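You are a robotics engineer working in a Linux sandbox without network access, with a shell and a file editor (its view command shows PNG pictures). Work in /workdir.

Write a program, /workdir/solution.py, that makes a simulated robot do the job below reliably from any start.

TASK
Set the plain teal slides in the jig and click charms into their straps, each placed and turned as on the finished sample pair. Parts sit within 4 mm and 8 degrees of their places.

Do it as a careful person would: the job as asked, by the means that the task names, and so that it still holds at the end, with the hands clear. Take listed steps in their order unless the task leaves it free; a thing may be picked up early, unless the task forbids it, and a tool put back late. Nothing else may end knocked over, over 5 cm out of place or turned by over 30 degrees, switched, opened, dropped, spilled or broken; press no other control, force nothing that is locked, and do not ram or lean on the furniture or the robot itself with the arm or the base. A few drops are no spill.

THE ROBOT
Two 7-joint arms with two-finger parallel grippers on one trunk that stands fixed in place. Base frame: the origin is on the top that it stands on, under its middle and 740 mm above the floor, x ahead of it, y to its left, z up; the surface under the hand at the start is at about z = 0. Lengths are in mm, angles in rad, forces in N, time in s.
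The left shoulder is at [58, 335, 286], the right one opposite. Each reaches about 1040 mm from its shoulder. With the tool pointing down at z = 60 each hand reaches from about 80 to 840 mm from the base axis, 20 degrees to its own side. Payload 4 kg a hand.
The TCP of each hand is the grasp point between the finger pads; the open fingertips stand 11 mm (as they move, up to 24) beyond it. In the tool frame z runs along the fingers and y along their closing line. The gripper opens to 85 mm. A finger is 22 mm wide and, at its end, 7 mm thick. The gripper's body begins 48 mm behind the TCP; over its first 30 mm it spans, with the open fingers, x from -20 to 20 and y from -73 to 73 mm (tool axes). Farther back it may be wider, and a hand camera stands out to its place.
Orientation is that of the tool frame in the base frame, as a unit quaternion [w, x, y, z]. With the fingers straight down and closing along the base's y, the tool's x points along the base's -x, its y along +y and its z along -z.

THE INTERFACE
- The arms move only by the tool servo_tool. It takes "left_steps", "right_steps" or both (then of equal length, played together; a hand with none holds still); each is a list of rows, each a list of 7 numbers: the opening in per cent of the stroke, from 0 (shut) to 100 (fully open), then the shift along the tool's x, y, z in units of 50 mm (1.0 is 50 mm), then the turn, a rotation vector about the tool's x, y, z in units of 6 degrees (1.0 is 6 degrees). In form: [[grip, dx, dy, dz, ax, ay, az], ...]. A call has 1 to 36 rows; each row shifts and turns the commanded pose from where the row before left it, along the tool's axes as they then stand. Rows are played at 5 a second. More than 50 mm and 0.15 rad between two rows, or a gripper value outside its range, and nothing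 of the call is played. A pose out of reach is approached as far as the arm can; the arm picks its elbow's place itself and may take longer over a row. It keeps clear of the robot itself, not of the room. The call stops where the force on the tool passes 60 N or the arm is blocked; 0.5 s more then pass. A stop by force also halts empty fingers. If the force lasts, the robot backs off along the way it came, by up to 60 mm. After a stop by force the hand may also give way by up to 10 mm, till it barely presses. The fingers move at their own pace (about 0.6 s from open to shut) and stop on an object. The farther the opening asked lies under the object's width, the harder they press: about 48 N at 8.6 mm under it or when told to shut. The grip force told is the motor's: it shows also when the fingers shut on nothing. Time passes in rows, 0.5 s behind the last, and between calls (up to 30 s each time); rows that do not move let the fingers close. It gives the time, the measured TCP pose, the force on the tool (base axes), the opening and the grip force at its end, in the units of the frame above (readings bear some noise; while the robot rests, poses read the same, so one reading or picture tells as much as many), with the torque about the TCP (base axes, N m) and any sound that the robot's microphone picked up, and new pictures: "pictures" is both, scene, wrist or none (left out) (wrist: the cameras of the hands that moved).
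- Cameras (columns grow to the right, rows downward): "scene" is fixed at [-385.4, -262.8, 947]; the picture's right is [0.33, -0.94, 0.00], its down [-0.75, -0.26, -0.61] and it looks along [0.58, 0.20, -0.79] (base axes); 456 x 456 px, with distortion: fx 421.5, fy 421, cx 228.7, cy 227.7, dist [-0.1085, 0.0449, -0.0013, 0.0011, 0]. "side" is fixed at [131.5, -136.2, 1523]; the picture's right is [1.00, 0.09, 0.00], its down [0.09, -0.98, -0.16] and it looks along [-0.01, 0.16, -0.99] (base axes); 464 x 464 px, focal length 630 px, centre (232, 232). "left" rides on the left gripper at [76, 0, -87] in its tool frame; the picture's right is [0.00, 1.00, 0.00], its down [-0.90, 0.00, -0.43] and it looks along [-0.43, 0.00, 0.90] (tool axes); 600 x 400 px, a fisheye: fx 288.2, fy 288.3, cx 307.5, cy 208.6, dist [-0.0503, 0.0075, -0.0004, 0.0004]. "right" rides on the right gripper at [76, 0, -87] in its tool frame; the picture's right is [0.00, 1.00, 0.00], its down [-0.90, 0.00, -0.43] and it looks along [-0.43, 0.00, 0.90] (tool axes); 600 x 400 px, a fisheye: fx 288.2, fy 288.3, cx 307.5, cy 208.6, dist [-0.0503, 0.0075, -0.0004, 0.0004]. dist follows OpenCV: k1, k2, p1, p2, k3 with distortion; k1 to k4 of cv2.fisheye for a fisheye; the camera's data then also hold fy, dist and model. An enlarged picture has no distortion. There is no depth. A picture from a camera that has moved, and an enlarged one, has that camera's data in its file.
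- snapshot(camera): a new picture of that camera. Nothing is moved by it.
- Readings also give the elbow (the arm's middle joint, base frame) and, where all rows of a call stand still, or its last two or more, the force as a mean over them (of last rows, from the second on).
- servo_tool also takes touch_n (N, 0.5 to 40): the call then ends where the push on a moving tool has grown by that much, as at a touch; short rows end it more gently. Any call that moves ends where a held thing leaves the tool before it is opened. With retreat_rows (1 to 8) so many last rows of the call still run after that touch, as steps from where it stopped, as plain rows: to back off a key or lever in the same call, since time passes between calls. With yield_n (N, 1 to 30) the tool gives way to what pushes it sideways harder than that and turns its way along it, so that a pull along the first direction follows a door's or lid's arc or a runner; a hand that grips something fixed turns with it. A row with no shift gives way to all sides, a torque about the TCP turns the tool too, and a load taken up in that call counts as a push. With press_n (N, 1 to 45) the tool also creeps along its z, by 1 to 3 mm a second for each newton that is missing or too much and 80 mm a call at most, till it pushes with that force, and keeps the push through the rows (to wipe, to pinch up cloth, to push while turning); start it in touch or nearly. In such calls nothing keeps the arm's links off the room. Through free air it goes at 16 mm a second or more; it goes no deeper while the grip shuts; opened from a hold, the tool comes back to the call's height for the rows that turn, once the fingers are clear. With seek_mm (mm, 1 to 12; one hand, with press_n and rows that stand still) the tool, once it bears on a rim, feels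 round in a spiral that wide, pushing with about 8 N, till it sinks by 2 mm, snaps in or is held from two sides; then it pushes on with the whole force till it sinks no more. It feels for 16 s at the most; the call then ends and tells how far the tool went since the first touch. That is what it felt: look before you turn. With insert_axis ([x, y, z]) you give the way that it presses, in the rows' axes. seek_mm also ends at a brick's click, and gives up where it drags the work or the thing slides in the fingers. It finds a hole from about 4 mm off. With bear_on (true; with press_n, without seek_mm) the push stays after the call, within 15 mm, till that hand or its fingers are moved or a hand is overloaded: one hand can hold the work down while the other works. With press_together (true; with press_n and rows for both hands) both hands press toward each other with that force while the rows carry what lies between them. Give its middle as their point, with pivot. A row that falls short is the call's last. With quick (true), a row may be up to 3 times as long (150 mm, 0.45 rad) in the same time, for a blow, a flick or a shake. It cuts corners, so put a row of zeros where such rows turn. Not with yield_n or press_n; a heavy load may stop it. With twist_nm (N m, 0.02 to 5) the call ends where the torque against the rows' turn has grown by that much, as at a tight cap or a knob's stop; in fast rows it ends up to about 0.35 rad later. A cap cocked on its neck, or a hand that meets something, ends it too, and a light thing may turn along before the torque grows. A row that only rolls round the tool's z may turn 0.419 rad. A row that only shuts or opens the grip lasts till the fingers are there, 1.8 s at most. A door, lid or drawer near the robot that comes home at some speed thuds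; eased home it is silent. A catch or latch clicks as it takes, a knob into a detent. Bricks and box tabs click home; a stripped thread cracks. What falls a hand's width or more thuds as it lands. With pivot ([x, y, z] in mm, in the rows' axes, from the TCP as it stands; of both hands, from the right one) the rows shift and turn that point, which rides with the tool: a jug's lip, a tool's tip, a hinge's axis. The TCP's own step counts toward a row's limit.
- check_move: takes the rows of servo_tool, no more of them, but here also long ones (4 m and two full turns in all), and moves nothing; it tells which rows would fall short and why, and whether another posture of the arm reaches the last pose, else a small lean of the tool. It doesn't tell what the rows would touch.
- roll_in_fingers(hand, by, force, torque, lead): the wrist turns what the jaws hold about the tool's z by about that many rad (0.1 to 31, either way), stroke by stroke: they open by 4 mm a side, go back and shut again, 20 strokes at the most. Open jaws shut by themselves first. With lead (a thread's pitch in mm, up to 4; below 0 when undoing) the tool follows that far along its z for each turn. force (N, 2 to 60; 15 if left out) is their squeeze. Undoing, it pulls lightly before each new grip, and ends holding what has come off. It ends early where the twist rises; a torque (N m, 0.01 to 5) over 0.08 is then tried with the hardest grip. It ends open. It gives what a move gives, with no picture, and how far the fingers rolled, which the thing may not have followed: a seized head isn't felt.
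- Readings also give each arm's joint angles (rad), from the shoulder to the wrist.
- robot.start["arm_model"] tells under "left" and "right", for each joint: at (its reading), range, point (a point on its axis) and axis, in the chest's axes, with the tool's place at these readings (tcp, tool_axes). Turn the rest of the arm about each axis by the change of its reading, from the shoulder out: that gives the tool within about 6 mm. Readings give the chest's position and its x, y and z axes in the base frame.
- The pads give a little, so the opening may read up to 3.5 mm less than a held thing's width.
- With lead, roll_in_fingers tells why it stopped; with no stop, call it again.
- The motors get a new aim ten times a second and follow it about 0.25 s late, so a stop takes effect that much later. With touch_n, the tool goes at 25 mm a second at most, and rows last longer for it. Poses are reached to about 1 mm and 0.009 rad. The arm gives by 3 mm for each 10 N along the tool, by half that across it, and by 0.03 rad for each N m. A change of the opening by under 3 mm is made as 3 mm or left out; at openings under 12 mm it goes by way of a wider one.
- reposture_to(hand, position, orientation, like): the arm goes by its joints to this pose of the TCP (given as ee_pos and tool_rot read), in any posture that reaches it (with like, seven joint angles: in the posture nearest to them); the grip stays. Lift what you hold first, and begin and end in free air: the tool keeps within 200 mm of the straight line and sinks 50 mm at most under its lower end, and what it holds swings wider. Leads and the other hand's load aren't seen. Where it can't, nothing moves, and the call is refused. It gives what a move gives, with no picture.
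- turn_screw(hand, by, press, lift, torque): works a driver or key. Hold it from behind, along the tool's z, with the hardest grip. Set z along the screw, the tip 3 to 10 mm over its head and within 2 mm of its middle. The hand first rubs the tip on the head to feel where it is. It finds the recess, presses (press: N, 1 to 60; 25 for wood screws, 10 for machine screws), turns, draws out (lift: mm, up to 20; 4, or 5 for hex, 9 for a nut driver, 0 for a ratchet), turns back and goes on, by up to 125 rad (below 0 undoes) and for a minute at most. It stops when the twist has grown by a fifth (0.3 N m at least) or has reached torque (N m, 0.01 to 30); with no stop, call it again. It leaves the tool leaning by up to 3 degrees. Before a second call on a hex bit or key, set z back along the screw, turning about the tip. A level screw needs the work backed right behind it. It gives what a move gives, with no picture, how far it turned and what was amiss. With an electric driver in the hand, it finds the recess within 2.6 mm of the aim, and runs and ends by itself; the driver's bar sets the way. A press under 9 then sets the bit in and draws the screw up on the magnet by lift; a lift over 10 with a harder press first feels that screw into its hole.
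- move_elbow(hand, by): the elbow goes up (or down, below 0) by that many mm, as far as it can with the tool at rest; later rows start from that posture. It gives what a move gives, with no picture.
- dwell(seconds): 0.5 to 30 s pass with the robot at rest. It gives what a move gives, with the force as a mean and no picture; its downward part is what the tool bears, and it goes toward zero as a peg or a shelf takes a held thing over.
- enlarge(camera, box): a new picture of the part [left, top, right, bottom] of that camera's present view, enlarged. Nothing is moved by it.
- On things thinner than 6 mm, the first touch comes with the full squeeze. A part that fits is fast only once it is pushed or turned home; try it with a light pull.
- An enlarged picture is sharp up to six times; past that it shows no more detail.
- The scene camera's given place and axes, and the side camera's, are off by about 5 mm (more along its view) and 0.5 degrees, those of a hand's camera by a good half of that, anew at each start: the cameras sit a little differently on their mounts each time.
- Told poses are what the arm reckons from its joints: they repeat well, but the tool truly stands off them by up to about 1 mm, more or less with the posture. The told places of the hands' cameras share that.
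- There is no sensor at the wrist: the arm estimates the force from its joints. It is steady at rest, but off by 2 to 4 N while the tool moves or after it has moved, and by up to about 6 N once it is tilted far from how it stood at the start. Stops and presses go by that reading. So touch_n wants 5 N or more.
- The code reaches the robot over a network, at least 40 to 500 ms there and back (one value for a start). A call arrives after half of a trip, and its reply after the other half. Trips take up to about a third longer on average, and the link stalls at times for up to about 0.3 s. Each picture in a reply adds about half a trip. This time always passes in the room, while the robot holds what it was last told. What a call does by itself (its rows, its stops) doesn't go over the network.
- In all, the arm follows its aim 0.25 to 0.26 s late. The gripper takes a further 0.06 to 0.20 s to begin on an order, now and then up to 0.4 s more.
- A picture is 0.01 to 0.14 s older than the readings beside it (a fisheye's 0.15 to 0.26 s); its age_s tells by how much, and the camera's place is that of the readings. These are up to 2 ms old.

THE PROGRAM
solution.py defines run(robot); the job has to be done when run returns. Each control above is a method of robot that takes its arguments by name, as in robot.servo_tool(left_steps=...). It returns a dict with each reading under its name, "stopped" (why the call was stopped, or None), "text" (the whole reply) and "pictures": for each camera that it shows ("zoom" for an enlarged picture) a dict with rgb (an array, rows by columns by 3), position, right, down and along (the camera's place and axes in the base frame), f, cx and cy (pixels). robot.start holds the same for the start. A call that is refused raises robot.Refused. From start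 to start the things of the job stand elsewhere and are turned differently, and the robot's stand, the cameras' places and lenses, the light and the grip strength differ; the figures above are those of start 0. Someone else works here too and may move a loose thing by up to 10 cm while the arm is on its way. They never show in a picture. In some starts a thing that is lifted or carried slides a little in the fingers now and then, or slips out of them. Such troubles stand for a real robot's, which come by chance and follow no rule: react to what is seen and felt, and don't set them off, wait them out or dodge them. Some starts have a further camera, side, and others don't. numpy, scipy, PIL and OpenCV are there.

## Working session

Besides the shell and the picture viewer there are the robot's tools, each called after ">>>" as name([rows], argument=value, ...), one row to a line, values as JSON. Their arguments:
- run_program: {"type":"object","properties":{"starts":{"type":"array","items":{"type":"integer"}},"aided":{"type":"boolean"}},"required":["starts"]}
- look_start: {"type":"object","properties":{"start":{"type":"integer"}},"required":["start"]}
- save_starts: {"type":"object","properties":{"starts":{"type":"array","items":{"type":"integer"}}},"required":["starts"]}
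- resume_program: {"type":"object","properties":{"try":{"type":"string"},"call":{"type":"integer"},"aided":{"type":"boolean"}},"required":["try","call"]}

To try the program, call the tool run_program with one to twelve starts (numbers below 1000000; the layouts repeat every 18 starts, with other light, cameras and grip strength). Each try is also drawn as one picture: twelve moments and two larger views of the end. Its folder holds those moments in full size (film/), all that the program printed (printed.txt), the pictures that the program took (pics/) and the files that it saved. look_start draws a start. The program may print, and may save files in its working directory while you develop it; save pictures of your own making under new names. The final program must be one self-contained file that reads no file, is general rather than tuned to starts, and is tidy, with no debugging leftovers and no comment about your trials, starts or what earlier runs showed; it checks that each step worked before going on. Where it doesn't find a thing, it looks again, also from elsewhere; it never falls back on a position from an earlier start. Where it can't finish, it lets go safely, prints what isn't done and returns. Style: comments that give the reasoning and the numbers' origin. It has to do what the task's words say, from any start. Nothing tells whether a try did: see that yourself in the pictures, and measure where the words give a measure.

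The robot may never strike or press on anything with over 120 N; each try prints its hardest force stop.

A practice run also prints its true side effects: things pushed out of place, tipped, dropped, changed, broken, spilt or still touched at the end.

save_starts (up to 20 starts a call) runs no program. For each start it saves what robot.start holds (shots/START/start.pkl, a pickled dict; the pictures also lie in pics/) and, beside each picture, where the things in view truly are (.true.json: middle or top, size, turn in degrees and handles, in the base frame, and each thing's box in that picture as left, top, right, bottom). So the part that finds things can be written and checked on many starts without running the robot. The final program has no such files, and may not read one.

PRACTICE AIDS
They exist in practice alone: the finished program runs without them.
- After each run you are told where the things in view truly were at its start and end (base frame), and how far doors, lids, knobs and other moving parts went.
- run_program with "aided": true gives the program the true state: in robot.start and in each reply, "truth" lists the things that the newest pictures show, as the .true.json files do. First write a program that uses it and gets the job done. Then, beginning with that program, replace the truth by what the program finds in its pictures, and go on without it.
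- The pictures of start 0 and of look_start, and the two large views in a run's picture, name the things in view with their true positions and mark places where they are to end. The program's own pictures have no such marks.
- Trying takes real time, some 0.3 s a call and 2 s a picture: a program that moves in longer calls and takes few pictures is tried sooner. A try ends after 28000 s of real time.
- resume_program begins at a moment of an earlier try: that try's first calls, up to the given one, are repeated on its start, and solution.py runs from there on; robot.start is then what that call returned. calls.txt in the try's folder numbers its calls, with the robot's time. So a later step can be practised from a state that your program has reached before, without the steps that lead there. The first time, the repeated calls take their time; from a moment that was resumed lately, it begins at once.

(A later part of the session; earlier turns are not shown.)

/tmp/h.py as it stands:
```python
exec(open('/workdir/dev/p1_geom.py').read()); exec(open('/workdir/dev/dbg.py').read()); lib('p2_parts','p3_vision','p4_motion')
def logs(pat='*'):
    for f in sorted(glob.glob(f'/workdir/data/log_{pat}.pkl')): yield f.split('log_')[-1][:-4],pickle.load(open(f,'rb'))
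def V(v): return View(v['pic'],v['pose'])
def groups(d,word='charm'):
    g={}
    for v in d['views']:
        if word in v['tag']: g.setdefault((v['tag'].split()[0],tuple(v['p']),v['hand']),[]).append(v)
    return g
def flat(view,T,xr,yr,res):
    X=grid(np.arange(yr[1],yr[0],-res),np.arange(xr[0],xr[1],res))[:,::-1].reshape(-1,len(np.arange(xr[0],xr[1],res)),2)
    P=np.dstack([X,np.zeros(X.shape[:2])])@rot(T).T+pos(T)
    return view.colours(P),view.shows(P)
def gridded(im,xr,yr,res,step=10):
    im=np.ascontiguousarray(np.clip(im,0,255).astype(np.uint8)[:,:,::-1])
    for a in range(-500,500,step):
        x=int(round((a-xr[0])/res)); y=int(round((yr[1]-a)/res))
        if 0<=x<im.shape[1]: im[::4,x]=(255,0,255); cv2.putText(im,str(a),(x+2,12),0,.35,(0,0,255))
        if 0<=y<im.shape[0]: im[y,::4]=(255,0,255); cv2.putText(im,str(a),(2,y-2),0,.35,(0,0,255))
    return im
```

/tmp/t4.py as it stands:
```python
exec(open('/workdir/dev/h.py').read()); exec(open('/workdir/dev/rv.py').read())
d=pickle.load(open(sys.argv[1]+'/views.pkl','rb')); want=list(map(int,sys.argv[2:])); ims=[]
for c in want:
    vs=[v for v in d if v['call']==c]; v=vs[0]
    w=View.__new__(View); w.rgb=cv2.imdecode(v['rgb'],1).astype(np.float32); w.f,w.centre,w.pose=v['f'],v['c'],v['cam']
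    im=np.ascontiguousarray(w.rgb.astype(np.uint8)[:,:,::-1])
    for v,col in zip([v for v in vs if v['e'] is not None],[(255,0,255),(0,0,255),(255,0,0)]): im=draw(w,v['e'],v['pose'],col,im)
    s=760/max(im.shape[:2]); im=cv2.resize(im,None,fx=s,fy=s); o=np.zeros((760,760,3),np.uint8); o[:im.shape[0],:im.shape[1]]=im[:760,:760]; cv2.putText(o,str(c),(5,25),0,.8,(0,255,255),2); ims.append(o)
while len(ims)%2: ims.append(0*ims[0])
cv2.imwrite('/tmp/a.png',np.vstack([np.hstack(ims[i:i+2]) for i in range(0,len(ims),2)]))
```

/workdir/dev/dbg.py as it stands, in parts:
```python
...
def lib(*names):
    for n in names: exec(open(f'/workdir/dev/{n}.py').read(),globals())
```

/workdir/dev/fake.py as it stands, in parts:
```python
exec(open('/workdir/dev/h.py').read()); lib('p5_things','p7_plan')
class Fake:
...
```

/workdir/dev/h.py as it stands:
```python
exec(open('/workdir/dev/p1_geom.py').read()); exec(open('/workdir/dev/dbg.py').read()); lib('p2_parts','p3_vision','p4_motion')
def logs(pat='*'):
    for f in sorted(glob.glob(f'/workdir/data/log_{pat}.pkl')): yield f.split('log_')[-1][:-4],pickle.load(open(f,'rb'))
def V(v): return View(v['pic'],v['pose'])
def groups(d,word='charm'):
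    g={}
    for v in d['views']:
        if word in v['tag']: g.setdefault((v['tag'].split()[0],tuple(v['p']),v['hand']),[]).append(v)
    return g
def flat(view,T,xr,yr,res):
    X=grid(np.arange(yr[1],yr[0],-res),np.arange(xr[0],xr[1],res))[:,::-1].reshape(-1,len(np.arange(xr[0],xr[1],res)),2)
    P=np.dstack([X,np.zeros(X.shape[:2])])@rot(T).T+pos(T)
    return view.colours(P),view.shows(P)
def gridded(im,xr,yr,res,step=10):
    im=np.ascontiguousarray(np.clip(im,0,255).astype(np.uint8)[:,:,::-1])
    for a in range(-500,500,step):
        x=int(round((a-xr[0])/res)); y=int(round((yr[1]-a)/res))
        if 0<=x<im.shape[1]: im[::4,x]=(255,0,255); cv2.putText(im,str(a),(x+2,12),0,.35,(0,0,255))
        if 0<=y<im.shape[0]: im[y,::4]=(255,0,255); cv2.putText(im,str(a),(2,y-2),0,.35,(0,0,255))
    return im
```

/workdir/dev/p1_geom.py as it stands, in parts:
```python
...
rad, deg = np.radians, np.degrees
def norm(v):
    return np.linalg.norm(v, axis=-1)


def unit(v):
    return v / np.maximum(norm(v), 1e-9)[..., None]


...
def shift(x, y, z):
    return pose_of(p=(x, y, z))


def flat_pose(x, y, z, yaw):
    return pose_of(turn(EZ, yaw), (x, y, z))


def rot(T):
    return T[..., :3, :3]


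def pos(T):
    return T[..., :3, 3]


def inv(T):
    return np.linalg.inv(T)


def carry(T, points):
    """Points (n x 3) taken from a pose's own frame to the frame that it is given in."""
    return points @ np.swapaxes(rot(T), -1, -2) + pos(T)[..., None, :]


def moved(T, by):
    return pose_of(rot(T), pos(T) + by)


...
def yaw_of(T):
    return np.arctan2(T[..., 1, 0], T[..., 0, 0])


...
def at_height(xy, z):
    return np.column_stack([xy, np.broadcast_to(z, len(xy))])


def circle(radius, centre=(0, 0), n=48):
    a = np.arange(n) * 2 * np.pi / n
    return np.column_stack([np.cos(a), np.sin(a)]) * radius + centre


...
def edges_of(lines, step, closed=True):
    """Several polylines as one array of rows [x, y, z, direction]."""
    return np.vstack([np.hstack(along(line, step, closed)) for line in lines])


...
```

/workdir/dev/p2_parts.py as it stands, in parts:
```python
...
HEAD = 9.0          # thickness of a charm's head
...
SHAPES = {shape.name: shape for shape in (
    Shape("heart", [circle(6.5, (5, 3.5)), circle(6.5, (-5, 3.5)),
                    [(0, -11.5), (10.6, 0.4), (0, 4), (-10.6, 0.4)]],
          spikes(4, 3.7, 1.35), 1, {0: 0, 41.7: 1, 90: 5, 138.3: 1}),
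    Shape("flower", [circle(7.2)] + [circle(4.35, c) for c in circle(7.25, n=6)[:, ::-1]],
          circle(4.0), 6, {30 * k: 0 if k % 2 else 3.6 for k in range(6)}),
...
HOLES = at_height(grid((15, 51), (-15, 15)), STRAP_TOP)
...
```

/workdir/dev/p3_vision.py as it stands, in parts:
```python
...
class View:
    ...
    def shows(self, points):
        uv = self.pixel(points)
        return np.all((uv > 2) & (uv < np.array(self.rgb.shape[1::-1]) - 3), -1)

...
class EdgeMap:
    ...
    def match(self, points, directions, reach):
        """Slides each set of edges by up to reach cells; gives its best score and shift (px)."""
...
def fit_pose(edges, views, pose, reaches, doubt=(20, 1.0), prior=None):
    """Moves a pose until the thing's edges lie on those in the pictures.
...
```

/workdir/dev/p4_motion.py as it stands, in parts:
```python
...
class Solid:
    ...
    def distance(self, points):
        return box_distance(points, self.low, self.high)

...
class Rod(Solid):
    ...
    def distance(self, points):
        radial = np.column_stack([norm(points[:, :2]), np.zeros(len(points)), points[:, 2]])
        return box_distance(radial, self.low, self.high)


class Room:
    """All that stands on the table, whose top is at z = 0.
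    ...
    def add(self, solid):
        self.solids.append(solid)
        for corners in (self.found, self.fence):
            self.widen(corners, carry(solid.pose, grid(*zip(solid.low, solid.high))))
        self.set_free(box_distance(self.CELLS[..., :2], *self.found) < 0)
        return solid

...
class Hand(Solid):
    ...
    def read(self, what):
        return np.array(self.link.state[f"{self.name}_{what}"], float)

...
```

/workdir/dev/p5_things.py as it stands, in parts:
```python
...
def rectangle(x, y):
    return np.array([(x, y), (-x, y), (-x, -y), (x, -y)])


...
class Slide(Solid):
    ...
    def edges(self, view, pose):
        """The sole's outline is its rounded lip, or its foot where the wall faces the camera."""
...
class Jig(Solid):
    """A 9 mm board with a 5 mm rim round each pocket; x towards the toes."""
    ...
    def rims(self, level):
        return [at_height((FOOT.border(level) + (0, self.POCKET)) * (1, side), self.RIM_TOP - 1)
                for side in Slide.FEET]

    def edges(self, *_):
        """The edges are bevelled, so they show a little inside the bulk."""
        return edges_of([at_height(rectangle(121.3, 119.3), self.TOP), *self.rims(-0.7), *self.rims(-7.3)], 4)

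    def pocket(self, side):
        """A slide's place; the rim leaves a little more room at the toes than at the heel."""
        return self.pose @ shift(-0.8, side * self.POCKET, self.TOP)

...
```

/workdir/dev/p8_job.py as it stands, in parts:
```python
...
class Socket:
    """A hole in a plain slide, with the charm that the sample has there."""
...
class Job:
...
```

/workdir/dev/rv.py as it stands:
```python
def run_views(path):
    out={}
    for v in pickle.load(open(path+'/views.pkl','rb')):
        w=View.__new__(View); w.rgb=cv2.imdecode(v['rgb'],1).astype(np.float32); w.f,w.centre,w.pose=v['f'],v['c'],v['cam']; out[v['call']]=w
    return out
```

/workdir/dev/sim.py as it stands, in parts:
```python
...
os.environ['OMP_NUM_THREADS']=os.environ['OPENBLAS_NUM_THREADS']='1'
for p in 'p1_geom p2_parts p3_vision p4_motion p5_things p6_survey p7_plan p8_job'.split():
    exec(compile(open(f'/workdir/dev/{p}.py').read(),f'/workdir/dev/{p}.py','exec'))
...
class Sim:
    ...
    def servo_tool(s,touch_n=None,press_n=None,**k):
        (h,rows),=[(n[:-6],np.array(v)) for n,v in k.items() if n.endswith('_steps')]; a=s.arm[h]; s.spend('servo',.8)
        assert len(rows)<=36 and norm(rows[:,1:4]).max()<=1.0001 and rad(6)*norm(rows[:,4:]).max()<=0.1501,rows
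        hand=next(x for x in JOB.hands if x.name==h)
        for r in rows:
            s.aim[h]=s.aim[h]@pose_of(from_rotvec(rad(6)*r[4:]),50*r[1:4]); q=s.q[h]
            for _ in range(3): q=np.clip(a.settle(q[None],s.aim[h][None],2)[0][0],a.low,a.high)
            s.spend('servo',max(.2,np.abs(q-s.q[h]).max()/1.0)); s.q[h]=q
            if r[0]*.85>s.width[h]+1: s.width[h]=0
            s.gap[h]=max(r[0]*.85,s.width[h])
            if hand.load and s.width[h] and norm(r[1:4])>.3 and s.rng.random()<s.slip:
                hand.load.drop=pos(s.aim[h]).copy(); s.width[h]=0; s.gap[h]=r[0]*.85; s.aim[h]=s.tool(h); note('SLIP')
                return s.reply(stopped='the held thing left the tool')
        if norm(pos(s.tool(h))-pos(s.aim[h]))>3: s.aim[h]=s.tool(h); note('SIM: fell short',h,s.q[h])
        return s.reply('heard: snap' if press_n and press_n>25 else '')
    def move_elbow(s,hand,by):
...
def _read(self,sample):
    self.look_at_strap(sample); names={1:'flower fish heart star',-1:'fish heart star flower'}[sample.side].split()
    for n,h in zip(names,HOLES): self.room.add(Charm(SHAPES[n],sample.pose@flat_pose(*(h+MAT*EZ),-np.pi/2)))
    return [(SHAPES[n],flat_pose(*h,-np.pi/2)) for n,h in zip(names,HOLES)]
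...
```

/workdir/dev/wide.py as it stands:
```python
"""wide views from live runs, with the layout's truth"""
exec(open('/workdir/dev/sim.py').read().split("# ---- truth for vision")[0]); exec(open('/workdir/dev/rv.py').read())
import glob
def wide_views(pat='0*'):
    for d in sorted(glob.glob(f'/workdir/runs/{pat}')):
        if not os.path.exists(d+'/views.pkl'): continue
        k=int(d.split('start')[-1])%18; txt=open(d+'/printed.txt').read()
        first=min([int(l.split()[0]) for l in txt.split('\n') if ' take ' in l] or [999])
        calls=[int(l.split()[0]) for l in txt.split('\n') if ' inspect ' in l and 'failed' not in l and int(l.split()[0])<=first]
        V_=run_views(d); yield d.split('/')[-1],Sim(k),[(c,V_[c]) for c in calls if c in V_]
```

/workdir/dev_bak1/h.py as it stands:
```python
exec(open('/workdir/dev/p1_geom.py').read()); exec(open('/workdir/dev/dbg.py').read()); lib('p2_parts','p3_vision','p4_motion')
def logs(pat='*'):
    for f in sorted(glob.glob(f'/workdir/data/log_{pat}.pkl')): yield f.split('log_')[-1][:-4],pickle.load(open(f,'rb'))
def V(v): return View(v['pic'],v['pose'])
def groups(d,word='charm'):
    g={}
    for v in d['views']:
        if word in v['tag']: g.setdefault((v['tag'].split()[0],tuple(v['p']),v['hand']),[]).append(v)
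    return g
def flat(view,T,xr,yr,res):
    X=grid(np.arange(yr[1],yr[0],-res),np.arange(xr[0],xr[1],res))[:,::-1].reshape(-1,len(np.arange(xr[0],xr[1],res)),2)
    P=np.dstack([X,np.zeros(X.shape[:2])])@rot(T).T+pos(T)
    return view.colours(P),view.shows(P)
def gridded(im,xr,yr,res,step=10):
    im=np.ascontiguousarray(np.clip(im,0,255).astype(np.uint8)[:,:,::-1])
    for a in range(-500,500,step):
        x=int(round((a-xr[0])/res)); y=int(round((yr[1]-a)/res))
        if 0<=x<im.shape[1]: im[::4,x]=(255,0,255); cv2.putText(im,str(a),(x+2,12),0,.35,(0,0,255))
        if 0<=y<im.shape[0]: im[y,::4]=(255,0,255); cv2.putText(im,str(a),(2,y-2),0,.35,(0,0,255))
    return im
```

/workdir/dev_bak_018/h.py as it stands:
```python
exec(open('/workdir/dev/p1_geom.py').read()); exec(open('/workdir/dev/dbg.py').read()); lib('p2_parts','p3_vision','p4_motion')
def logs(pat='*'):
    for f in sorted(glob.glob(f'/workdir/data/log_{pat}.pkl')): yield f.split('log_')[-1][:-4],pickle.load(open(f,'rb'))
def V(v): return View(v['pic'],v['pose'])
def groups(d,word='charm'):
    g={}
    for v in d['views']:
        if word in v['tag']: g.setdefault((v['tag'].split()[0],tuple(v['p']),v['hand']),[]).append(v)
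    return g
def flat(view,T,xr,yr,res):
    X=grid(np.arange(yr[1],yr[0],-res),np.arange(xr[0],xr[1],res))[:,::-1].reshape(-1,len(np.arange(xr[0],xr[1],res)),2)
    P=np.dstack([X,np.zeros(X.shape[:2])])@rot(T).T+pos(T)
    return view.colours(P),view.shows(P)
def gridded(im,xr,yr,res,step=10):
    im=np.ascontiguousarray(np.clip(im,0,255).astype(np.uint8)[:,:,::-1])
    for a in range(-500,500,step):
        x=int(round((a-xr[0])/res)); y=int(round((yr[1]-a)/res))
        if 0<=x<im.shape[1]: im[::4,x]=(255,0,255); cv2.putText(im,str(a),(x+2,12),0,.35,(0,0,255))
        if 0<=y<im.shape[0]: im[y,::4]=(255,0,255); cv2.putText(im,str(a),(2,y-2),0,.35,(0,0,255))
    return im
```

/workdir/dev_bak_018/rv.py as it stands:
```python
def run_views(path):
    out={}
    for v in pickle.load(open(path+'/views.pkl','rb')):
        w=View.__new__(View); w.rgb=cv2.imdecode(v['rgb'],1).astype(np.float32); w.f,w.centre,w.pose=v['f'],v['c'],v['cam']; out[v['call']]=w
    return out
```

```bash
cd /workdir && python /tmp/t4.py runs/029_start6 516 556 158 529
```

```text
(no output)
```

View /tmp/a.png

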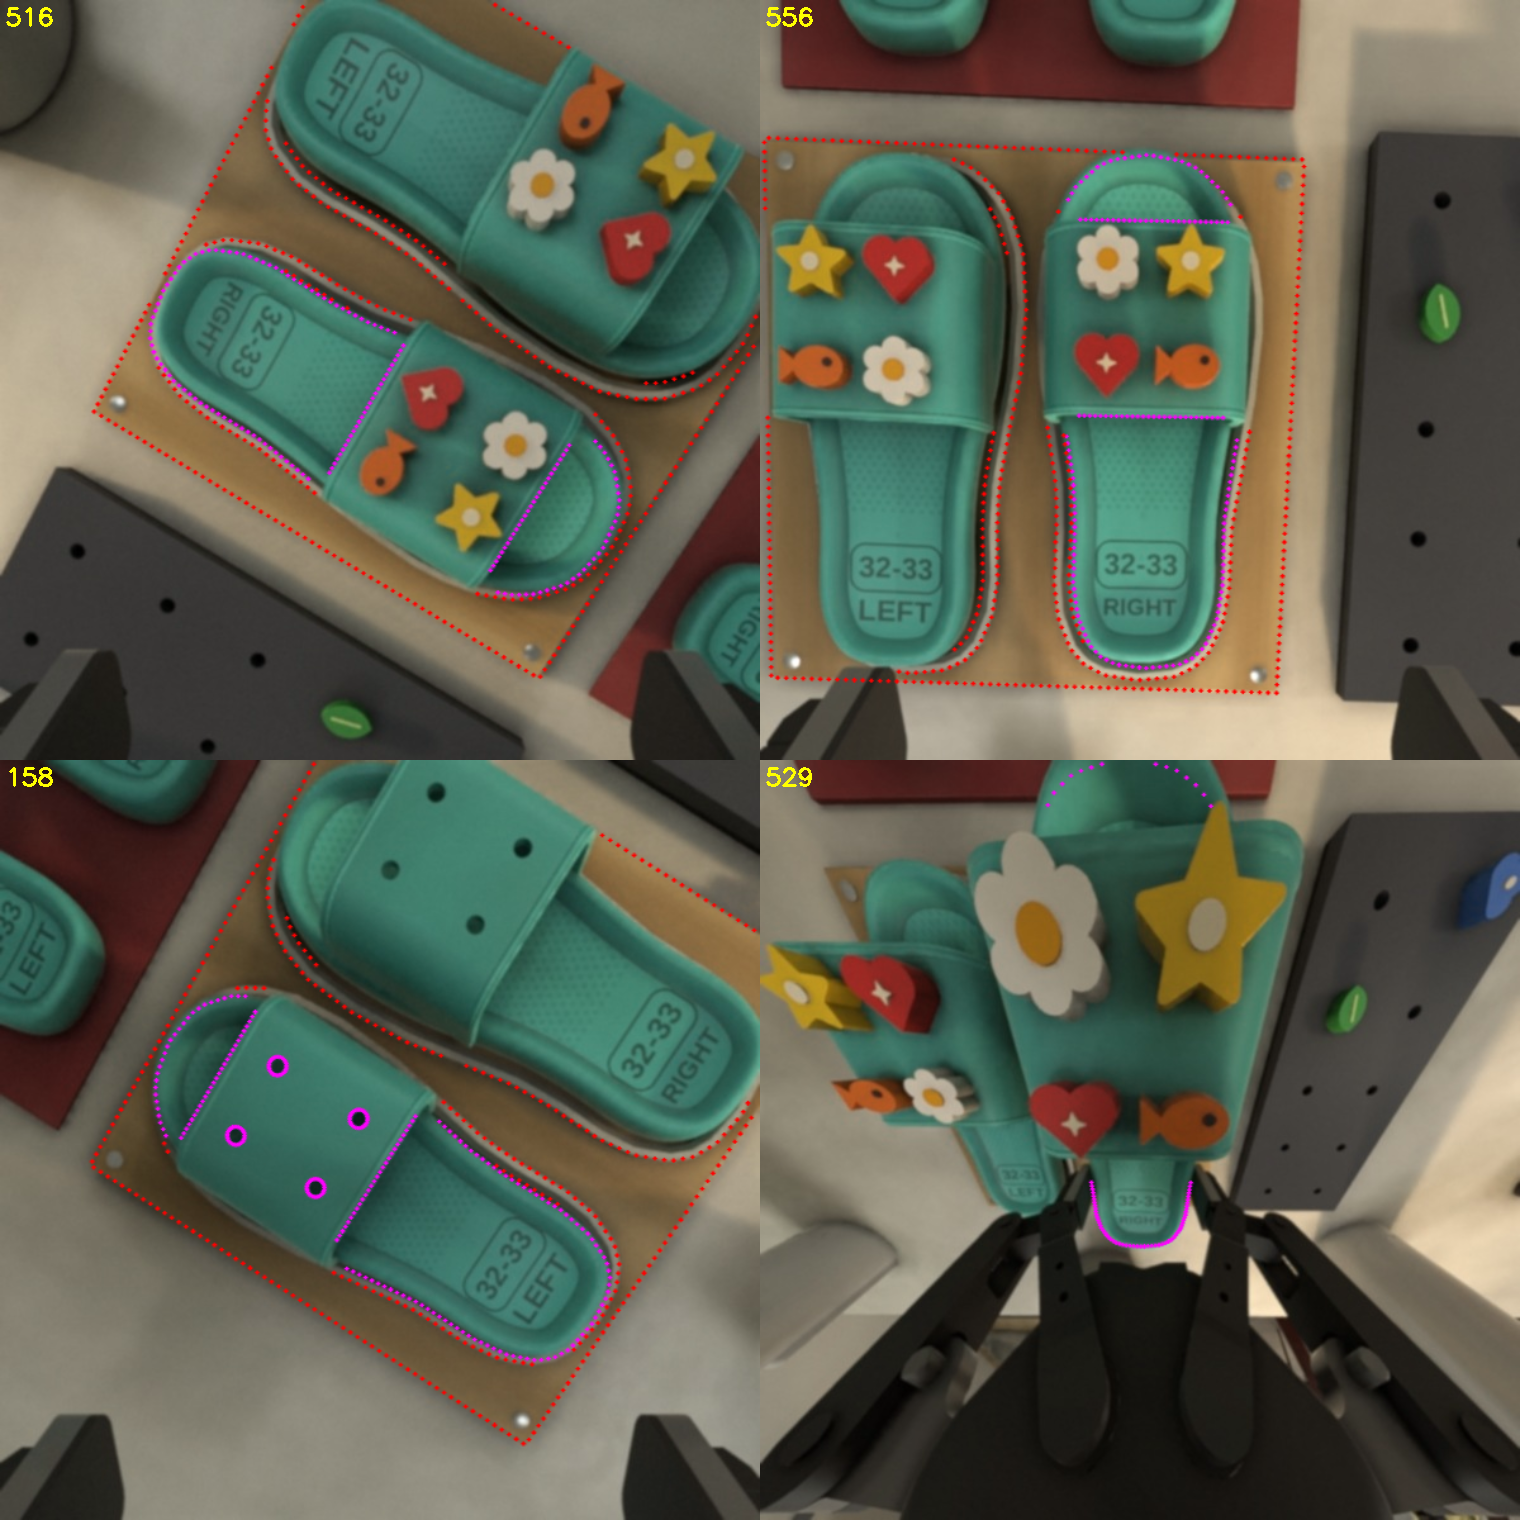

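```bash
cd /workdir && cat > /tmp/t6.py <<'EOF'
exec(open('/workdir/dev/h.py').read()); exec(open('/workdir/dev/rv.py').read())
def note(*a): pass
def keep(*a): pass
lib('p5_things','p6_survey','p7_plan','p8_job')
import re
np.set_printoptions(precision=1,suppress=True,linewidth=200)
JS={0:(310,45),3:(310,45),9:(310,45),4:(310,45),8:(310,45),1:(310,245),14:(310,-55),10:(310,-55),6:(260,-5)}
NAMES={1:'flower fish heart star',-1:'fish heart star flower'}
data=[]
for r in sorted(glob.glob('/workdir/runs/028_*')+glob.glob('/workdir/runs/029_*')):
    vs=None; L=open(r+'/printed.txt').read().split('\n'); done=False; k=int(r.split('start')[1])
    for i,l in enumerate(L):
        if 'heard: snap' in l: done=True
        m=re.match(r' *(\d+) +\d+ misfit (\w+) slide \[(.*?)\] (\S+) abs \[(.*?)\] \[(.*?)\]',l)
        if m:
            t=re.search(r'slide \[(.*?)\] (\S+)',L[i+1]); vs=vs or run_views(r)
            data.append(dict(r=r[-12:],call=int(m[1]),view=vs[int(m[1])],side=1 if m[2]=='left' else -1,done=done,J=np.array(JS[k],float),truth=np.array(t[1].split(','),float)[:2],yaw=float(t[2])+90,old=np.array(m[3].split(),float)[:2]))
def fit(view,edges,pose,reaches,room,thing):
    def visible(_,p):
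        e,extra=edges(view,p); pts=carry(p,e[:,:3])
        sight=pts[:,None]+unit(view.eye-pts)[:,None]*np.arange(1.5,90,2.5)[:,None]
        e=np.vstack([e[room.distance(sight,(thing,),5.0).min(1)>0.4],*extra]); return e[view.shows(carry(p,e[:,:3]))]
    best,share=pose,0
    for aside in [(0,0),*circle(2.8,n=6)]:
        f=fit_pose(visible,[view],moved(pose,rot(view.pose)[:,:2]@aside),reaches,Job.LEVEL,pose)
        if f[1]>share+0.03: best,share=f
        if share>0.8: break
    return best,share
rng=np.random.default_rng(0); out={}
for d in data:
    room=Room(); v=d['view']; side=d['side']
    jig=room.add(Jig(shift(*(d['J']+rng.normal(size=2)*.7),0))); slides={}
    for s in(1,-1): slides[s]=Slide(jig.pocket(s),s)
    sl=slides[side]; sl.pose=flat_pose(*(d['truth']+rng.normal(size=2)*1.2),9,0)
    first=d['call']==min(x['call'] for x in data if x['r']==d['r'])
    room.add(sl)
    if not first: room.add(slides[-side])
    socks=[Socket(slides,s,SHAPES[n],flat_pose(*h,-np.pi/2)) for s in(1,-1) for n,h in zip(NAMES[s].split(),HOLES)] if d['done'] else []
    room.solids+=socks
    faces=[edges_of([carry(s.places[0],at_height(s.shape.outline,HEAD))],1.0) for s in socks if s.side==side]
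    R=(6,4,2.5,1.5,1.5); R2=(3,2,1.2,.7,.6); none=np.zeros((0,6))
    S={'old':fit(v,lambda v,p:(sl.edges(v,p),[]),sl.pose,R,room,sl),
       'faces':fit(v,lambda v,p:(sl.edges(v,p),faces),sl.pose,R,room,sl),
       'top':fit(v,lambda v,p:(np.vstack([sl.RINGS]),faces),sl.pose,(4,2.5,1.5,1,1),room,sl),
       'top+strap':fit(v,lambda v,p:(np.vstack([sl.RINGS,sl.STRAP]),faces),sl.pose,(4,2.5,1.5,1,1),room,sl)}
    board=edges_of([at_height(rectangle(121.3,119.3),9)],2)
    def board2(v,p):
        eye=carry(inv(p),v.eye[None])[0]; return board,[]
    Jg={'old':fit(v,lambda *_:(jig.edges(),[]),jig.pose,R,room,jig),
        'board':fit(v,board2,jig.pose,R,room,jig),
        'outer':fit(v,lambda *_:(edges_of([at_height(rectangle(121.3,119.3),9),*jig.rims(-.7)],4),[]),jig.pose,R,room,jig)}
    print(d['r'],d['call'],side,int(d['done']),'S',*[(pos(p)[:2]-d['truth'],round(deg(yaw_of(p))-d['yaw'],1),round(s,2)).__repr__().replace('array','').replace('np.float64','') for p,s in S.values()],'J',*[(pos(p)[:2]-d['J'],round(s,2)).__repr__().replace('array','').replace('np.float64','') for p,s in Jg.values()])
    for a,b in product(S,Jg):
        out.setdefault((a,b,d['done']),[]).append((pos(S[a][0])[:2]-d['truth'])-(pos(Jg[b][0])[:2]-d['J']))
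    for a in S: out.setdefault((a,'-',d['done']),[]).append((pos(S[a][0])[:2]-d['truth']))
np.set_printoptions(precision=2)
for k,e in sorted(out.items(),key=lambda x:x[0][2]): e=np.array(e); print(k,len(e),'mean',e.mean(0),'sd',e.std(0),'max',norm(e-e.mean(0)).max().round(2))
EOF
python /tmp/t6.py | sed 's/[()]//g' | cut -c1-250
```

```text
s/028_start0 128 -1 0 S [-0.6,  0.3], -0.4, 0.9 [-0.6,  0.3], -0.4, 0.9 [-0.5,  0.1], -0.1, 1.0 [-0.6,  0.1], -0.1, 0.99 J [-0.2,  0.8], 0.92 [-0.3,  0.8], 0.97 [-0.3,  0.7], 0.96
s/028_start0 149 1 0 S [-0.7,  0.6], -0.2, 0.9 [-0.7,  0.6], -0.2, 0.9 [-0.6,  0.7], -0.3, 1.0 [-0.7,  0.7], -0.3, 1.0 J [0.2, 0. ], 0.84 [0.4, 0.5], 0.86 [0.1, 0. ], 0.89
s/028_start0 152 -1 0 S [-0.8, -0.1], 0.2, 0.86 [-0.8, -0.1], 0.2, 0.86 [-0.6,  0.2], -0.1, 1.0 [-0.9,  0.2], -0.1, 1.0 J [0.4, 0.7], 0.91 [0.4, 0.5], 0.89 [0.4, 0.7], 0.92
s/028_start0 170 -1 0 S [-0.2,  0.4], -0.4, 0.88 [-0.2,  0.4], -0.4, 0.88 [-0.1, -0. ], 0.1, 1.0 [-0.2,  0. ], 0.1, 0.99 J [0.5, 0.3], 0.85 [0.6, 0.1], 0.87 [0.5, 0.4], 0.91
s/028_start0 188 -1 0 S [-0.7, -0.2], 0.3, 0.85 [-0.7, -0.2], 0.3, 0.85 [-0.6, -0.2], 0.3, 1.0 [-0.8, -0.2], 0.4, 0.99 J [0.2, 0.5], 0.87 [0.3, 0.2], 0.91 [0.2, 0.5], 0.93
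s/028_start0 191 1 0 S [-0.9,  0.5], -0.2, 0.9 [-0.9,  0.5], -0.2, 0.9 [-0.8,  0.6], -0.3, 1.0 [-0.9,  0.6], -0.3, 1.0 J [-0.1, -0. ], 0.89 [0.1, 0.4], 0.88 [-0.1, -0. ], 0.92
/028_start14 118 -1 0 S [-0.2, -1.2], -0.6, 0.85 [-0.2, -1.2], -0.6, 0.85 [-0.3, -1.5], -0.3, 1.0 [-0.3, -1.5], -0.3, 1.0 J [ 0.6, -1. ], 0.91 [ 0.6, -1.1], 0.97 [ 0.6, -0.8], 0.95
/028_start14 138 1 0 S [ 0.2, -0.8], 0.6, 0.89 [ 0.2, -0.8], 0.6, 0.89 [ 0.3, -0.2], -0.1, 1.0 [ 0.2, -0.2], -0.2, 1.0 J [ 1. , -1.5], 0.85 [1.1, 0. ], 0.86 [ 1. , -1.5], 0.85
/028_start14 156 1 0 S [ 0. , -1.4], -0.4, 0.86 [ 0. , -1.4], -0.4, 0.86 [ 0.1, -1.5], -0.4, 1.0 [-0. , -1.4], -0.5, 1.0 J [ 1.1, -1.6], 0.78 [ 1.2, -0.3], 0.87 [ 1.1, -1.8], 0.82
/028_start14 174 1 0 S [ 0.5, -1.8], 0.8, 0.89 [ 0.5, -1.8], 0.8, 0.89 [ 0.5, -1.5], 0.3, 1.0 [ 0.4, -1.5], 0.3, 1.0 J [ 1.3, -1.8], 0.84 [ 1.4, -0.4], 0.87 [ 1.3, -1.8], 0.85
/028_start14 177 -1 0 S [ 0.2, -1.1], -0.8, 0.84 [ 0.2, -1.1], -0.8, 0.84 [ 0.2, -1.5], -0.4, 1.0 [ 0.1, -1.5], -0.3, 1.0 J [ 1. , -0.9], 0.82 [ 1.4, -1.1], 0.8 [ 1. , -0.9], 0.94
/028_start14 180 1 0 S [ 0.2, -0.8], 0.2, 0.87 [ 0.2, -0.8], 0.2, 0.87 [ 0.3, -0.7], 0.2, 1.0 [ 0.2, -0.7], 0.3, 1.0 J [ 0.7, -0.9], 0.87 [ 1.4, -0.5], 0.77 [ 0.9, -0.8], 0.92
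/028_start14 198 1 0 S [ 0.3, -1.5], 0.1, 0.9 [ 0.3, -1.5], 0.1, 0.9 [ 0.4, -1.2], -0.4, 1.0 [ 0.3, -1.2], -0.3, 0.99 J [ 1.5, -1.7], 0.81 [ 1.6, -0.4], 0.85 [ 1.5, -1.8], 0.85
s/028_start9 125 -1 0 S [ 0. , -0.4], -0.3, 0.81 [ 0. , -0.4], -0.3, 0.81 [ 0.2, -0.5], -0.1, 1.0 [-0. , -0.5], -0.1, 0.98 J [1.4, 0. ], 0.89 [1.6, 0.2], 0.79 [1.5, 0.2], 0.88
s/028_start9 145 1 0 S [-0.9,  1.3], -0.6, 0.89 [-0.9,  1.3], -0.6, 0.89 [-0.9,  1.2], -0.4, 1.0 [-0.9,  1.2], -0.4, 1.0 J [0.6, 0.1], 0.78 [0.9, 0.6], 0.83 [-0. ,  0.1], 0.85
s/028_start9 148 -1 0 S [-0.3,  0.3], -0.1, 0.87 [-0.3,  0.3], -0.1, 0.87 [-0.2,  0.2], 0.1, 1.0 [-0.3,  0.2], 0.1, 1.0 J [0.3, 0.8], 0.87 [1.1, 0.7], 0.77 [0.3, 0.8], 0.87
s/028_start9 151 1 0 S [-0.5,  1.1], -0.7, 0.9 [-0.5,  1.1], -0.7, 0.9 [-0.6,  1. ], -0.4, 1.0 [-0.6,  1. ], -0.4, 0.99 J [ 0.2, -0.1], 0.8 [1.1, 0.5], 0.81 [ 0.2, -0.1], 0.82
s/029_start1 133 -1 0 S [-1.5,  0.8], -0.3, 0.93 [-1.5,  0.8], -0.3, 0.93 [-1.4,  0.6], 0.1, 1.0 [-1.5,  0.5], 0.1, 1.0 J [-0.6,  0.8], 0.85 [-0.6,  0.7], 0.94 [-0.7,  1. ], 0.93
s/029_start1 151 1 0 S [-0.3,  0.9], -0.0, 0.87 [-0.3,  0.9], -0.0, 0.87 [-0.3,  0.9], -0.0, 0.98 [-0.4,  0.9], -0.0, 0.99 J [-0.3,  0.2], 0.87 [0.1, 0.5], 0.82 [-0.2,  0.2], 0.92
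/029_start10 145 -1 0 S [-0.2, -0. ], -0.2, 0.85 [-0.2, -0. ], -0.2, 0.85 [-0.2, -0.3], 0.1, 1.0 [-0.2, -0.3], 0.1, 1.0 J [ 0.3, -0.5], 0.9 [ 0.3, -1.1], 0.87 [ 0.3, -0.2], 0.89
/029_start10 165 1 0 S [-0.9,  0.4], 0.2, 0.84 [-0.9,  0.4], 0.2, 0.84 [-0.7,  0.5], 0.1, 1.0 [-0.9,  0.4], 0.2, 0.98 J [-0.1, -0.2], 0.94 [-0.1, -0.6], 0.89 [-0.1, -0.2], 0.93
/029_start10 500 -1 1 S [-1.1,  0.3], 0.5, 0.84 [-1. ,  0.2], 0.4, 0.95 [-1. ,  0.2], 0.3, 1.0 [-1.1,  0.2], 0.3, 1.0 J [-0.7,  0.6], 0.85 [-0.7, -0.1], 0.85 [-0.7,  0.5], 0.89
/029_start10 504 1 1 S [-0.2,  1.4], 0.8, 0.83 [-0.3,  0.2], -0.1, 0.93 [-0.2,  0.3], -0.2, 0.97 [-0.3,  0.3], -0.2, 0.98 J [-0.3, -0.3], 0.93 [-0.3,  0.1], 0.97 [-0.3, -0.3], 0.95
s/029_start3 132 -1 0 S [-1.1, -0.2], -0.5, 0.88 [-1.1, -0.2], -0.5, 0.88 [-1. , -0.2], -0.5, 1.0 [-1.1, -0.3], -0.5, 1.0 J [ 0.3, -0.4], 0.91 [ 0.3, -0.3], 0.84 [ 0.3, -0.3], 0.93
s/029_start3 153 1 0 S [-1.1, -1.1], -0.3, 0.93 [-1.1, -1.1], -0.3, 0.93 [-1.1, -1. ], -0.3, 1.0 [-1.1, -1. ], -0.3, 0.99 J [-0.2, -1. ], 0.86 [-0.1, -0.8], 0.87 [-0.2, -1. ], 0.93
s/029_start3 509 -1 1 S [-0.4,  0.5], -0.0, 0.78 [-0.4,  0.5], 0.1, 0.92 [-0.4,  0.4], 0.3, 0.97 [-0.4,  0.4], 0.3, 0.97 J [0.3, 0.6], 0.76 [0.3, 0.4], 0.93 [0.3, 0.8], 0.88
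s/029_start3 512 1 1 S [ 0.3, -1.1], -0.4, 0.78 [ 0.3, -0.2], -0.5, 0.91 [ 0.2, -0.3], -0.3, 0.97 [ 0.2, -0.3], -0.3, 0.98 J [ 0.7, -0.5], 0.88 [1., 0.], 0.81 [ 0.7, -0.5], 0.95
s/029_start4 127 -1 0 S [-0.3, -0.3], -0.3, 0.82 [-0.3, -0.3], -0.3, 0.82 [-0.2, -0.6], -0.0, 1.0 [-0.3, -0.5], -0.0, 0.99 J [0.7, 0.3], 0.89 [0.8, 1.1], 0.86 [0.7, 0.4], 0.92
s/029_start4 147 1 0 S [-0.3,  0.1], -0.3, 0.92 [-0.3,  0.1], -0.3, 0.92 [-0.3,  0.1], -0.1, 1.0 [-0.3,  0.1], -0.1, 1.0 J [ 0.3, -1.2], 0.87 [ 0.4, -0.6], 0.81 [ 0.3, -1.2], 0.89
s/029_start4 167 1 0 S [0. , 0.2], 0.2, 0.87 [0. , 0.2], 0.2, 0.87 [0. , 0.3], 0.0, 1.0 [0. , 0.3], 0.0, 1.0 J [ 1.2, -0.2], 0.74 [1.4, 1.4], 0.84 [ 1.2, -0.2], 0.81
s/029_start4 456 -1 1 S [0.1, 1.4], -0.3, 0.68 [0.1, 0.3], -0.3, 0.87 [0.1, 0.3], -0.3, 0.97 [0.1, 0.3], -0.3, 0.97 J [1.4, 0.5], 0.8 [1.5, 1.3], 0.84 [1.4, 0.4], 0.88
s/029_start4 459 1 1 S [-0.1, -0.2], -0.5, 0.81 [-0.1,  0.9], -0.5, 0.89 [-0.1,  0.9], -0.4, 0.94 [-0.1,  0.9], -0.4, 0.95 J [0.9, 0.3], 0.85 [1.1, 0.5], 0.91 [0.9, 0.3], 0.92
s/029_start6 139 -1 0 S [-0.9,  0.9], -0.3, 0.84 [-0.9,  0.9], -0.3, 0.84 [-1. ,  1.1], -0.5, 0.94 [-1.,  1.], -0.5, 0.92 J [-0. ,  1.2], 0.87 [0.1, 1. ], 0.93 [-0. ,  1.5], 0.9
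s/029_start6 158 1 0 S [-1.2, -0.3], -0.7, 0.86 [-1.2, -0.3], -0.7, 0.86 [-1. , -0.5], -0.5, 0.82 [-1.2, -0.6], -0.4, 0.81 J [ 0.2, -1.5], 0.8 [ 0.4, -0.8], 0.85 [ 0.2, -1.5], 0.83
s/029_start6 516 -1 1 S [-0.6, -0.1], -0.3, 0.77 [-0.5,  0.9], -0.2, 0.88 [-0.4,  1.1], -0.5, 0.89 [-0.5,  1.1], -0.4, 0.89 J [-0. ,  1.6], 0.84 [0. , 1.3], 0.85 [-0. ,  1.7], 0.88
s/029_start6 537 -1 1 S [-2.6,  1.9], 0.3, 0.76 [-2.4,  0.9], -0.4, 0.81 [-2.2,  0.6], 0.1, 0.74 [-2.4,  0.4], 0.3, 0.72 J [-0.2,  0.7], 0.9 [0. , 0.4], 0.87 [-0.2,  0.8], 0.94
s/029_start6 556 -1 1 S [-1.6, -0.7], -0.5, 0.78 [-1.5, -0.4], -0.0, 0.84 [-1.4,  0.1], -0.3, 0.74 [-1.5, -0. ], -0.3, 0.74 J [-0. ,  0.7], 0.89 [0.2, 0.4], 0.86 [-0. ,  0.7], 0.92
s/029_start6 575 -1 1 S [-2.2,  1.2], -0.1, 0.83 [-2. ,  0.3], -0.8, 0.82 [-1.8,  0.1], -0.4, 0.74 [-2., -0.], -0.3, 0.76 J [-0.1,  1. ], 0.9 [0.1, 0.7], 0.94 [-0.1,  1. ], 0.97
s/029_start6 594 -1 1 S [-2. , -1.9], 0.0, 0.77 [-1.8,  0.2], 0.0, 0.84 [-1.7,  0.6], -0.3, 0.74 [-1.8,  0.5], -0.2, 0.77 J [-0.5,  0.6], 0.81 [-0. ,  0.3], 0.8 [-0.5,  0.6], 0.88
s/029_start6 613 -1 1 S [-2.2,  1.3], 0.4, 0.8 [-2. , -0.2], 1.0, 0.85 [-1.7,  0.5], 0.3, 0.73 [-1.8,  0.4], 0.4, 0.76 J [-0.2,  0.7], 0.86 [-0. ,  0.4], 0.91 [-0.2,  0.8], 0.95
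s/029_start6 632 -1 1 S [-2.4, -1.8], 0.9, 0.71 [-2.2, -0. ], 0.5, 0.81 [-2.1,  0.3], 0.3, 0.74 [-2.2,  0.2], 0.4, 0.78 J [0.2, 0.8], 0.84 [0.4, 0.4], 0.89 [0.2, 0.9], 0.9
s/029_start6 651 -1 1 S [-2.3, -1.9], 0.6, 0.74 [-2.2,  0.2], 0.2, 0.87 [-2. ,  0.5], -0.1, 0.73 [-2.1,  0.5], -0.1, 0.77 J [-0.1,  0.9], 0.85 [0. , 0.6], 0.84 [-0.1,  1. ], 0.92
s/029_start6 671 -1 1 S [-0.7, -0.8], 0.3, 0.86 [-0.8, -0.7], 0.3, 0.92 [-0.7, -0.7], 0.3, 0.77 [-0.8, -0.7], 0.2, 0.78 J [ 0.8, -0.2], 0.8 [ 0.9, -0.4], 0.88 [ 0.8, -0.1], 0.84
s/029_start6 674 1 1 S [0.3, 0.4], 0.9, 0.88 [-0. , -0.1], 0.3, 0.96 [-0. , -0.1], 0.3, 0.93 [-0. , -0.1], 0.4, 0.9 J [ 0.2, -1. ], 0.8 [ 1. , -0.4], 0.92 [ 0.2, -1. ], 0.81
s/029_start8 135 -1 0 S [ 1.1, -0.1], -0.2, 0.9 [ 1.1, -0.1], -0.2, 0.9 [ 1.2, -0.3], 0.1, 1.0 [ 1.1, -0.4], 0.2, 0.99 J [1.8, 0.1], 0.89 [1.7, 0.2], 0.95 [1.8, 0.1], 0.95
s/029_start8 155 1 0 S [-1.3,  0.1], 0.6, 0.84 [-1.3,  0.1], 0.6, 0.84 [-1.3,  0.3], 0.3, 1.0 [-1.3,  0.3], 0.3, 0.98 J [-0.5, -0.1], 0.78 [0.5, 0.4], 0.91 [-0.5, -0.2], 0.85
s/029_start8 175 1 0 S [-0. ,  0.3], 0.4, 0.84 [-0. ,  0.3], 0.4, 0.84 [0. , 0.4], 0.3, 1.0 [-0.1,  0.4], 0.2, 1.0 J [ 1. , -0.5], 0.86 [1. , 0.3], 0.87 [ 1. , -0.5], 0.9
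s/029_start8 476 -1 1 S [-0.2,  0.4], -0.4, 0.78 [-0.1, -0.4], 0.2, 0.86 [-0.1, -0.3], 0.0, 0.95 [-0.1, -0.2], -0.0, 0.96 J [0.8, 0.6], 0.77 [1.1, 0.2], 0.88 [0.9, 0.6], 0.79
s/029_start8 480 1 1 S [ 0.2, -1.9], -0.9, 0.79 [0.2, 0.1], -0.2, 0.92 [0.2, 0.1], -0.2, 0.98 [0.2, 0.1], -0.2, 0.98 J [ 0.5, -0.6], 0.75 [1.6, 0. ], 0.89 [ 0.5, -0.5], 0.83
'old', 'old', False 31 mean [-0.87  0.19] sd [0.32 0.57] max 1.15
'old', 'board', False 31 mean [-1.08 -0.17] sd [0.39 0.67] max 1.41
'old', 'outer', False 31 mean [-0.85  0.16] sd [0.3  0.59] max 1.2
'faces', 'old', False 31 mean [-0.87  0.19] sd [0.32 0.57] max 1.15
'faces', 'board', False 31 mean [-1.08 -0.17] sd [0.39 0.67] max 1.41
'faces', 'outer', False 31 mean [-0.85  0.16] sd [0.3  0.59] max 1.2
'top', 'old', False 31 mean [-0.81  0.18] sd [0.31 0.64] max 1.09
'top', 'board', False 31 mean [-1.02 -0.19] sd [0.39 0.61] max 1.52
'top', 'outer', False 31 mean [-0.8   0.14] sd [0.28 0.66] max 1.15
'top+strap', 'old', False 31 mean [-0.9   0.17] sd [0.32 0.64] max 1.12
'top+strap', 'board', False 31 mean [-1.11 -0.19] sd [0.38 0.61] max 1.5
'top+strap', 'outer', False 31 mean [-0.89  0.14] sd [0.3  0.67] max 1.16
'old', '-', False 31 mean [-0.39 -0.1 ] sd [0.59 0.79] max 1.93
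'faces', '-', False 31 mean [-0.39 -0.1 ] sd [0.59 0.79] max 1.93
'top', '-', False 31 mean [-0.34 -0.12] sd [0.58 0.77] max 1.62
'top+strap', '-', False 31 mean [-0.43 -0.12] sd [0.58 0.78] max 1.59
'old', 'old', True 18 mean [-1.21 -0.49] sd [0.83 1.33] max 2.59
'old', 'board', True 18 mean [-1.46 -0.44] sd [0.8  1.22] max 2.32
'old', 'outer', True 18 mean [-1.21 -0.51] sd [0.83 1.35] max 2.59
'faces', 'old', True 18 mean [-1.14 -0.23] sd [0.73 0.62] max 1.45
'faces', 'board', True 18 mean [-1.39 -0.19] sd [0.72 0.42] max 1.44
'faces', 'outer', True 18 mean [-1.13 -0.26] sd [0.73 0.64] max 1.49
'top', 'old', True 18 mean [-1.05 -0.13] sd [0.67 0.51] max 1.3
'top', 'board', True 18 mean [-1.31 -0.08] sd [0.66 0.35] max 1.38
'top', 'outer', True 18 mean [-1.05 -0.16] sd [0.67 0.54] max 1.34
'top+strap', 'old', True 18 mean [-1.14 -0.17] sd [0.72 0.53] max 1.37
'top+strap', 'board', True 18 mean [-1.4  -0.13] sd [0.71 0.35] max 1.43
'top+strap', 'outer', True 18 mean [-1.14 -0.2 ] sd [0.72 0.56] max 1.41
'old', '-', True 18 mean [-1.   -0.09] sd [1.04 1.24] max 2.55
'faces', '-', True 18 mean [-0.93  0.16] sd [0.93 0.45] max 1.63
'top', '-', True 18 mean [-0.84  0.26] sd [0.86 0.42] max 1.39
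'top+strap', '-', True 18 mean [-0.93  0.22] sd [0.92 0.4 ] max 1.46
```

```bash
cd /workdir && grep -v "flat\|sample" runs/029_start1/printed.txt | cut -c1-170 | grep -v "refit Jig\|press \|heard: snap" | sed -n '/=====/,/Traceback/p' | head -60; echo; grep -A14 "take right slide" runs/029_start10/printed.txt | cut -c1-170 | head -30; grep -h "shut" runs/029_start*/printed.txt | awk '$5>40 && $5<60' | tr '\n' ';'; python /tmp/t4.py runs/029_start6 109 113 409 428; grep -n "fish" runs/029_start6/printed.txt | head -5
```

```text
 151   258 ===== the heart charm on the left slide
 151   258 plan: direct to Rack
 151   258 take heart charm right 0.75 lean 1.0 width 23.0
 161   282 refit heart charm [ 0.2 -0.1 -0. ] [-0.2  0.1  0. ] 0.9 171 0
 164   288 shut 0.86 22.4 38.9
 167   293   > servo_tool stopped in row 15 (right hand): the held thing left the tool; the commanded pose is now the measured one []
Setback: something slipped out of the right hand.
 173   302 inspect right [248.9  26.6   0. ] 170
 179   307 charm heart [229.5  42.2  20. ] 0.84 [226.2  44.4  23.8] [ 0.9 -0.4 -0. ]
 179   307 plan: handover to left slide
 179   307 take heart charm right 0.72 lean 0.0 width 6.0
 184   322 refit heart charm [-1.2  0.   0.5] [-0.2  0.1 -0.1] 0.93 173 0
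 187   327 shut 0.59 5.9 37.6
 191   337 take heart charm left 1.48 lean 45.0 width 21.4
 195   344 refit heart charm [ 0.6  1.8 -1. ] [ 0.5 -0.   0.1] 0.95 150 0
 198   349 shut 0.5 21.3 38.9
 205   361 refit heart charm [-1. -0.  1.] [0.2 0.  0.1] 0.8 114 0
 206   361 refit left slide [-0.5 -0.9 -0. ] [0.  0.  0.2] 1.0 104 0
 208   365 insert short 0.61 [ 0.7 -1.9  0.7] [0. 0. 0.]
 211   368 refit heart charm [-0.5  1.2 -0.5] [ 0.4 -0.4 -0.2] 1.0 151 0
 211   368 offset 1.5 0.7
 218   381 ===== the heart charm on the right slide
 218   381 plan: relocate
 218   381 take heart charm right 1.15 lean 20.0 width 23.9
 224   401 refit heart charm [ 1.   0.1 -0.1] [ 1.1  0.7 -0.2] 0.85 156 0
Setback: the fingers met something 8.5 mm short of the heart charm.
 232   413 inspect right [157.4 311.    0. ] 170
 241   424 charm heart [156. 314.  10.] 0.82 [157.  310.9   7.1] [-0.1  0.7  0.7]
 241   424 plan: relocate
 241   424 take heart charm right 1.05 lean 20.0 width 23.9
 248   449 refit heart charm [-0.8  0.5  0.7] [-0.   0.1  0.3] 0.97 133 0
 251   455 shut 1.15 22.0 38.7
 254   461   > servo_tool stopped in row 14 (right hand): the held thing left the tool; the commanded pose is now the measured one []
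Traceback (most recent call last):

 109   177 take right slide right -0.3 lean 0.0 width 78.0
 115   192 refit right slide [-0.2 -2.  -1.3] [-0.8  1.3 -0.5] 0.93 218 0
 118   199 shut 0.58 45.8 0.1
Setback: the fingers shut to 45.8 mm on the right slide.
 123   204 inspect right [224.  160.4  -0. ] 170
 126   207 inspect right [224. 224.  30.] 141
 126   207 flat [229.4 226.4  -0. ] -144.5 [0.78, 0.39, 0.38, 0.29]
 126   207 slide -1 False [229.4 226.4  -0. ] -144.48
 126   207 take right slide right -0.56 lean 11.0 width 78.0
 131   218 refit right slide [-2.2  0.  -0.6] [-1.   0.8  0.3] 0.89 227 0
 134   225 shut 0.62 48.6 13.7
 138   232 refit right slide [-2.1  1.4  2.5] [ 0.3  1.6 -0.9] 0.83 230 0
 140   236 seat short 4.14
 145   242 inspect right [ 309.4 -108.    37. ] 135
 145   242 refit right slide [-0.6 -1.3 -0. ] [ 0.  -0.   0.1] 0.81 271 0
 145   242 refit Jig [ 0.1 -0.4 -0. ] [-0.   0.  -0.1] 0.9 536 0
 145   242 misfit right slide [-0.6 -0.9  0. ] 0.18 abs [ 308.8 -109.3    9. ] [310.3 -55.4  -0. ]
 145   242     truth plain teal right-foot slide [309.0, -109.0, 39.0] -90.0 0
 145   242 take left slide left -0.19 lean 0.0 width 78.0
 151   252 refit left slide [ 0.3  0.6 -1.1] [ 1.6 -0.8 -0.8] 0.86 219 0
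 154   259 shut 0.7 48.3 14.0
 158   264 refit left slide [-1.7 -0.4  3.1] [ 0.7  2.4 -0. ] 0.85 211 1
 160   268 seat short 4.09
 121   207 shut 0.45 50.0 14.0; 140   243 shut 1.5 50.8 16.0; 118   199 shut 0.58 45.8 0.1; 134   225 shut 0.62 48.6 13.7; 154   259 shut 0.7 48.3 14.0; 120   200 shut 0.67 49.9 13.9; 141   237 shut 0.55 48.3 12.3; 116   208 shut 0.85 48.9 11.6; 136   243 shut 1.89 49.1 13.9; 156   278 shut 0.43 49.1 12.1; 128   252 shut 1.1 48.9 10.1; 146   282 shut 0.67 50.4 14.4; 124   246 shut 0.73 48.0 9.5; 144   280 shut 1.13 47.5 9.9; 164   316 shut 1.77 47.5 13.3;20:  44    74 sample fish charm 0.94 [539.3 -72.7  62.5] -90.4
25:  50    86 sample fish charm 0.97 [539.4  62.9  62.8] -90.0
37: 113   216 charm fish [  26. -102.   10.] 0.86 [  23.6 -106.    12.2] [1.  0.2 0. ]
38: 121   232 charm fish [ 432. -202.   10.] 0.64 [ 438.9 -199.9    7.3] [-1.  -0.1  0. ]
153: 404   804 ===== the fish charm on the right slideTraceback (most recent call last):
  File "/tmp/t4.py", line 4, in <module>
    vs=[v for v in d if v['call']==c]; v=vs[0]
                                         ~~^^^
IndexError: list index out of range
```

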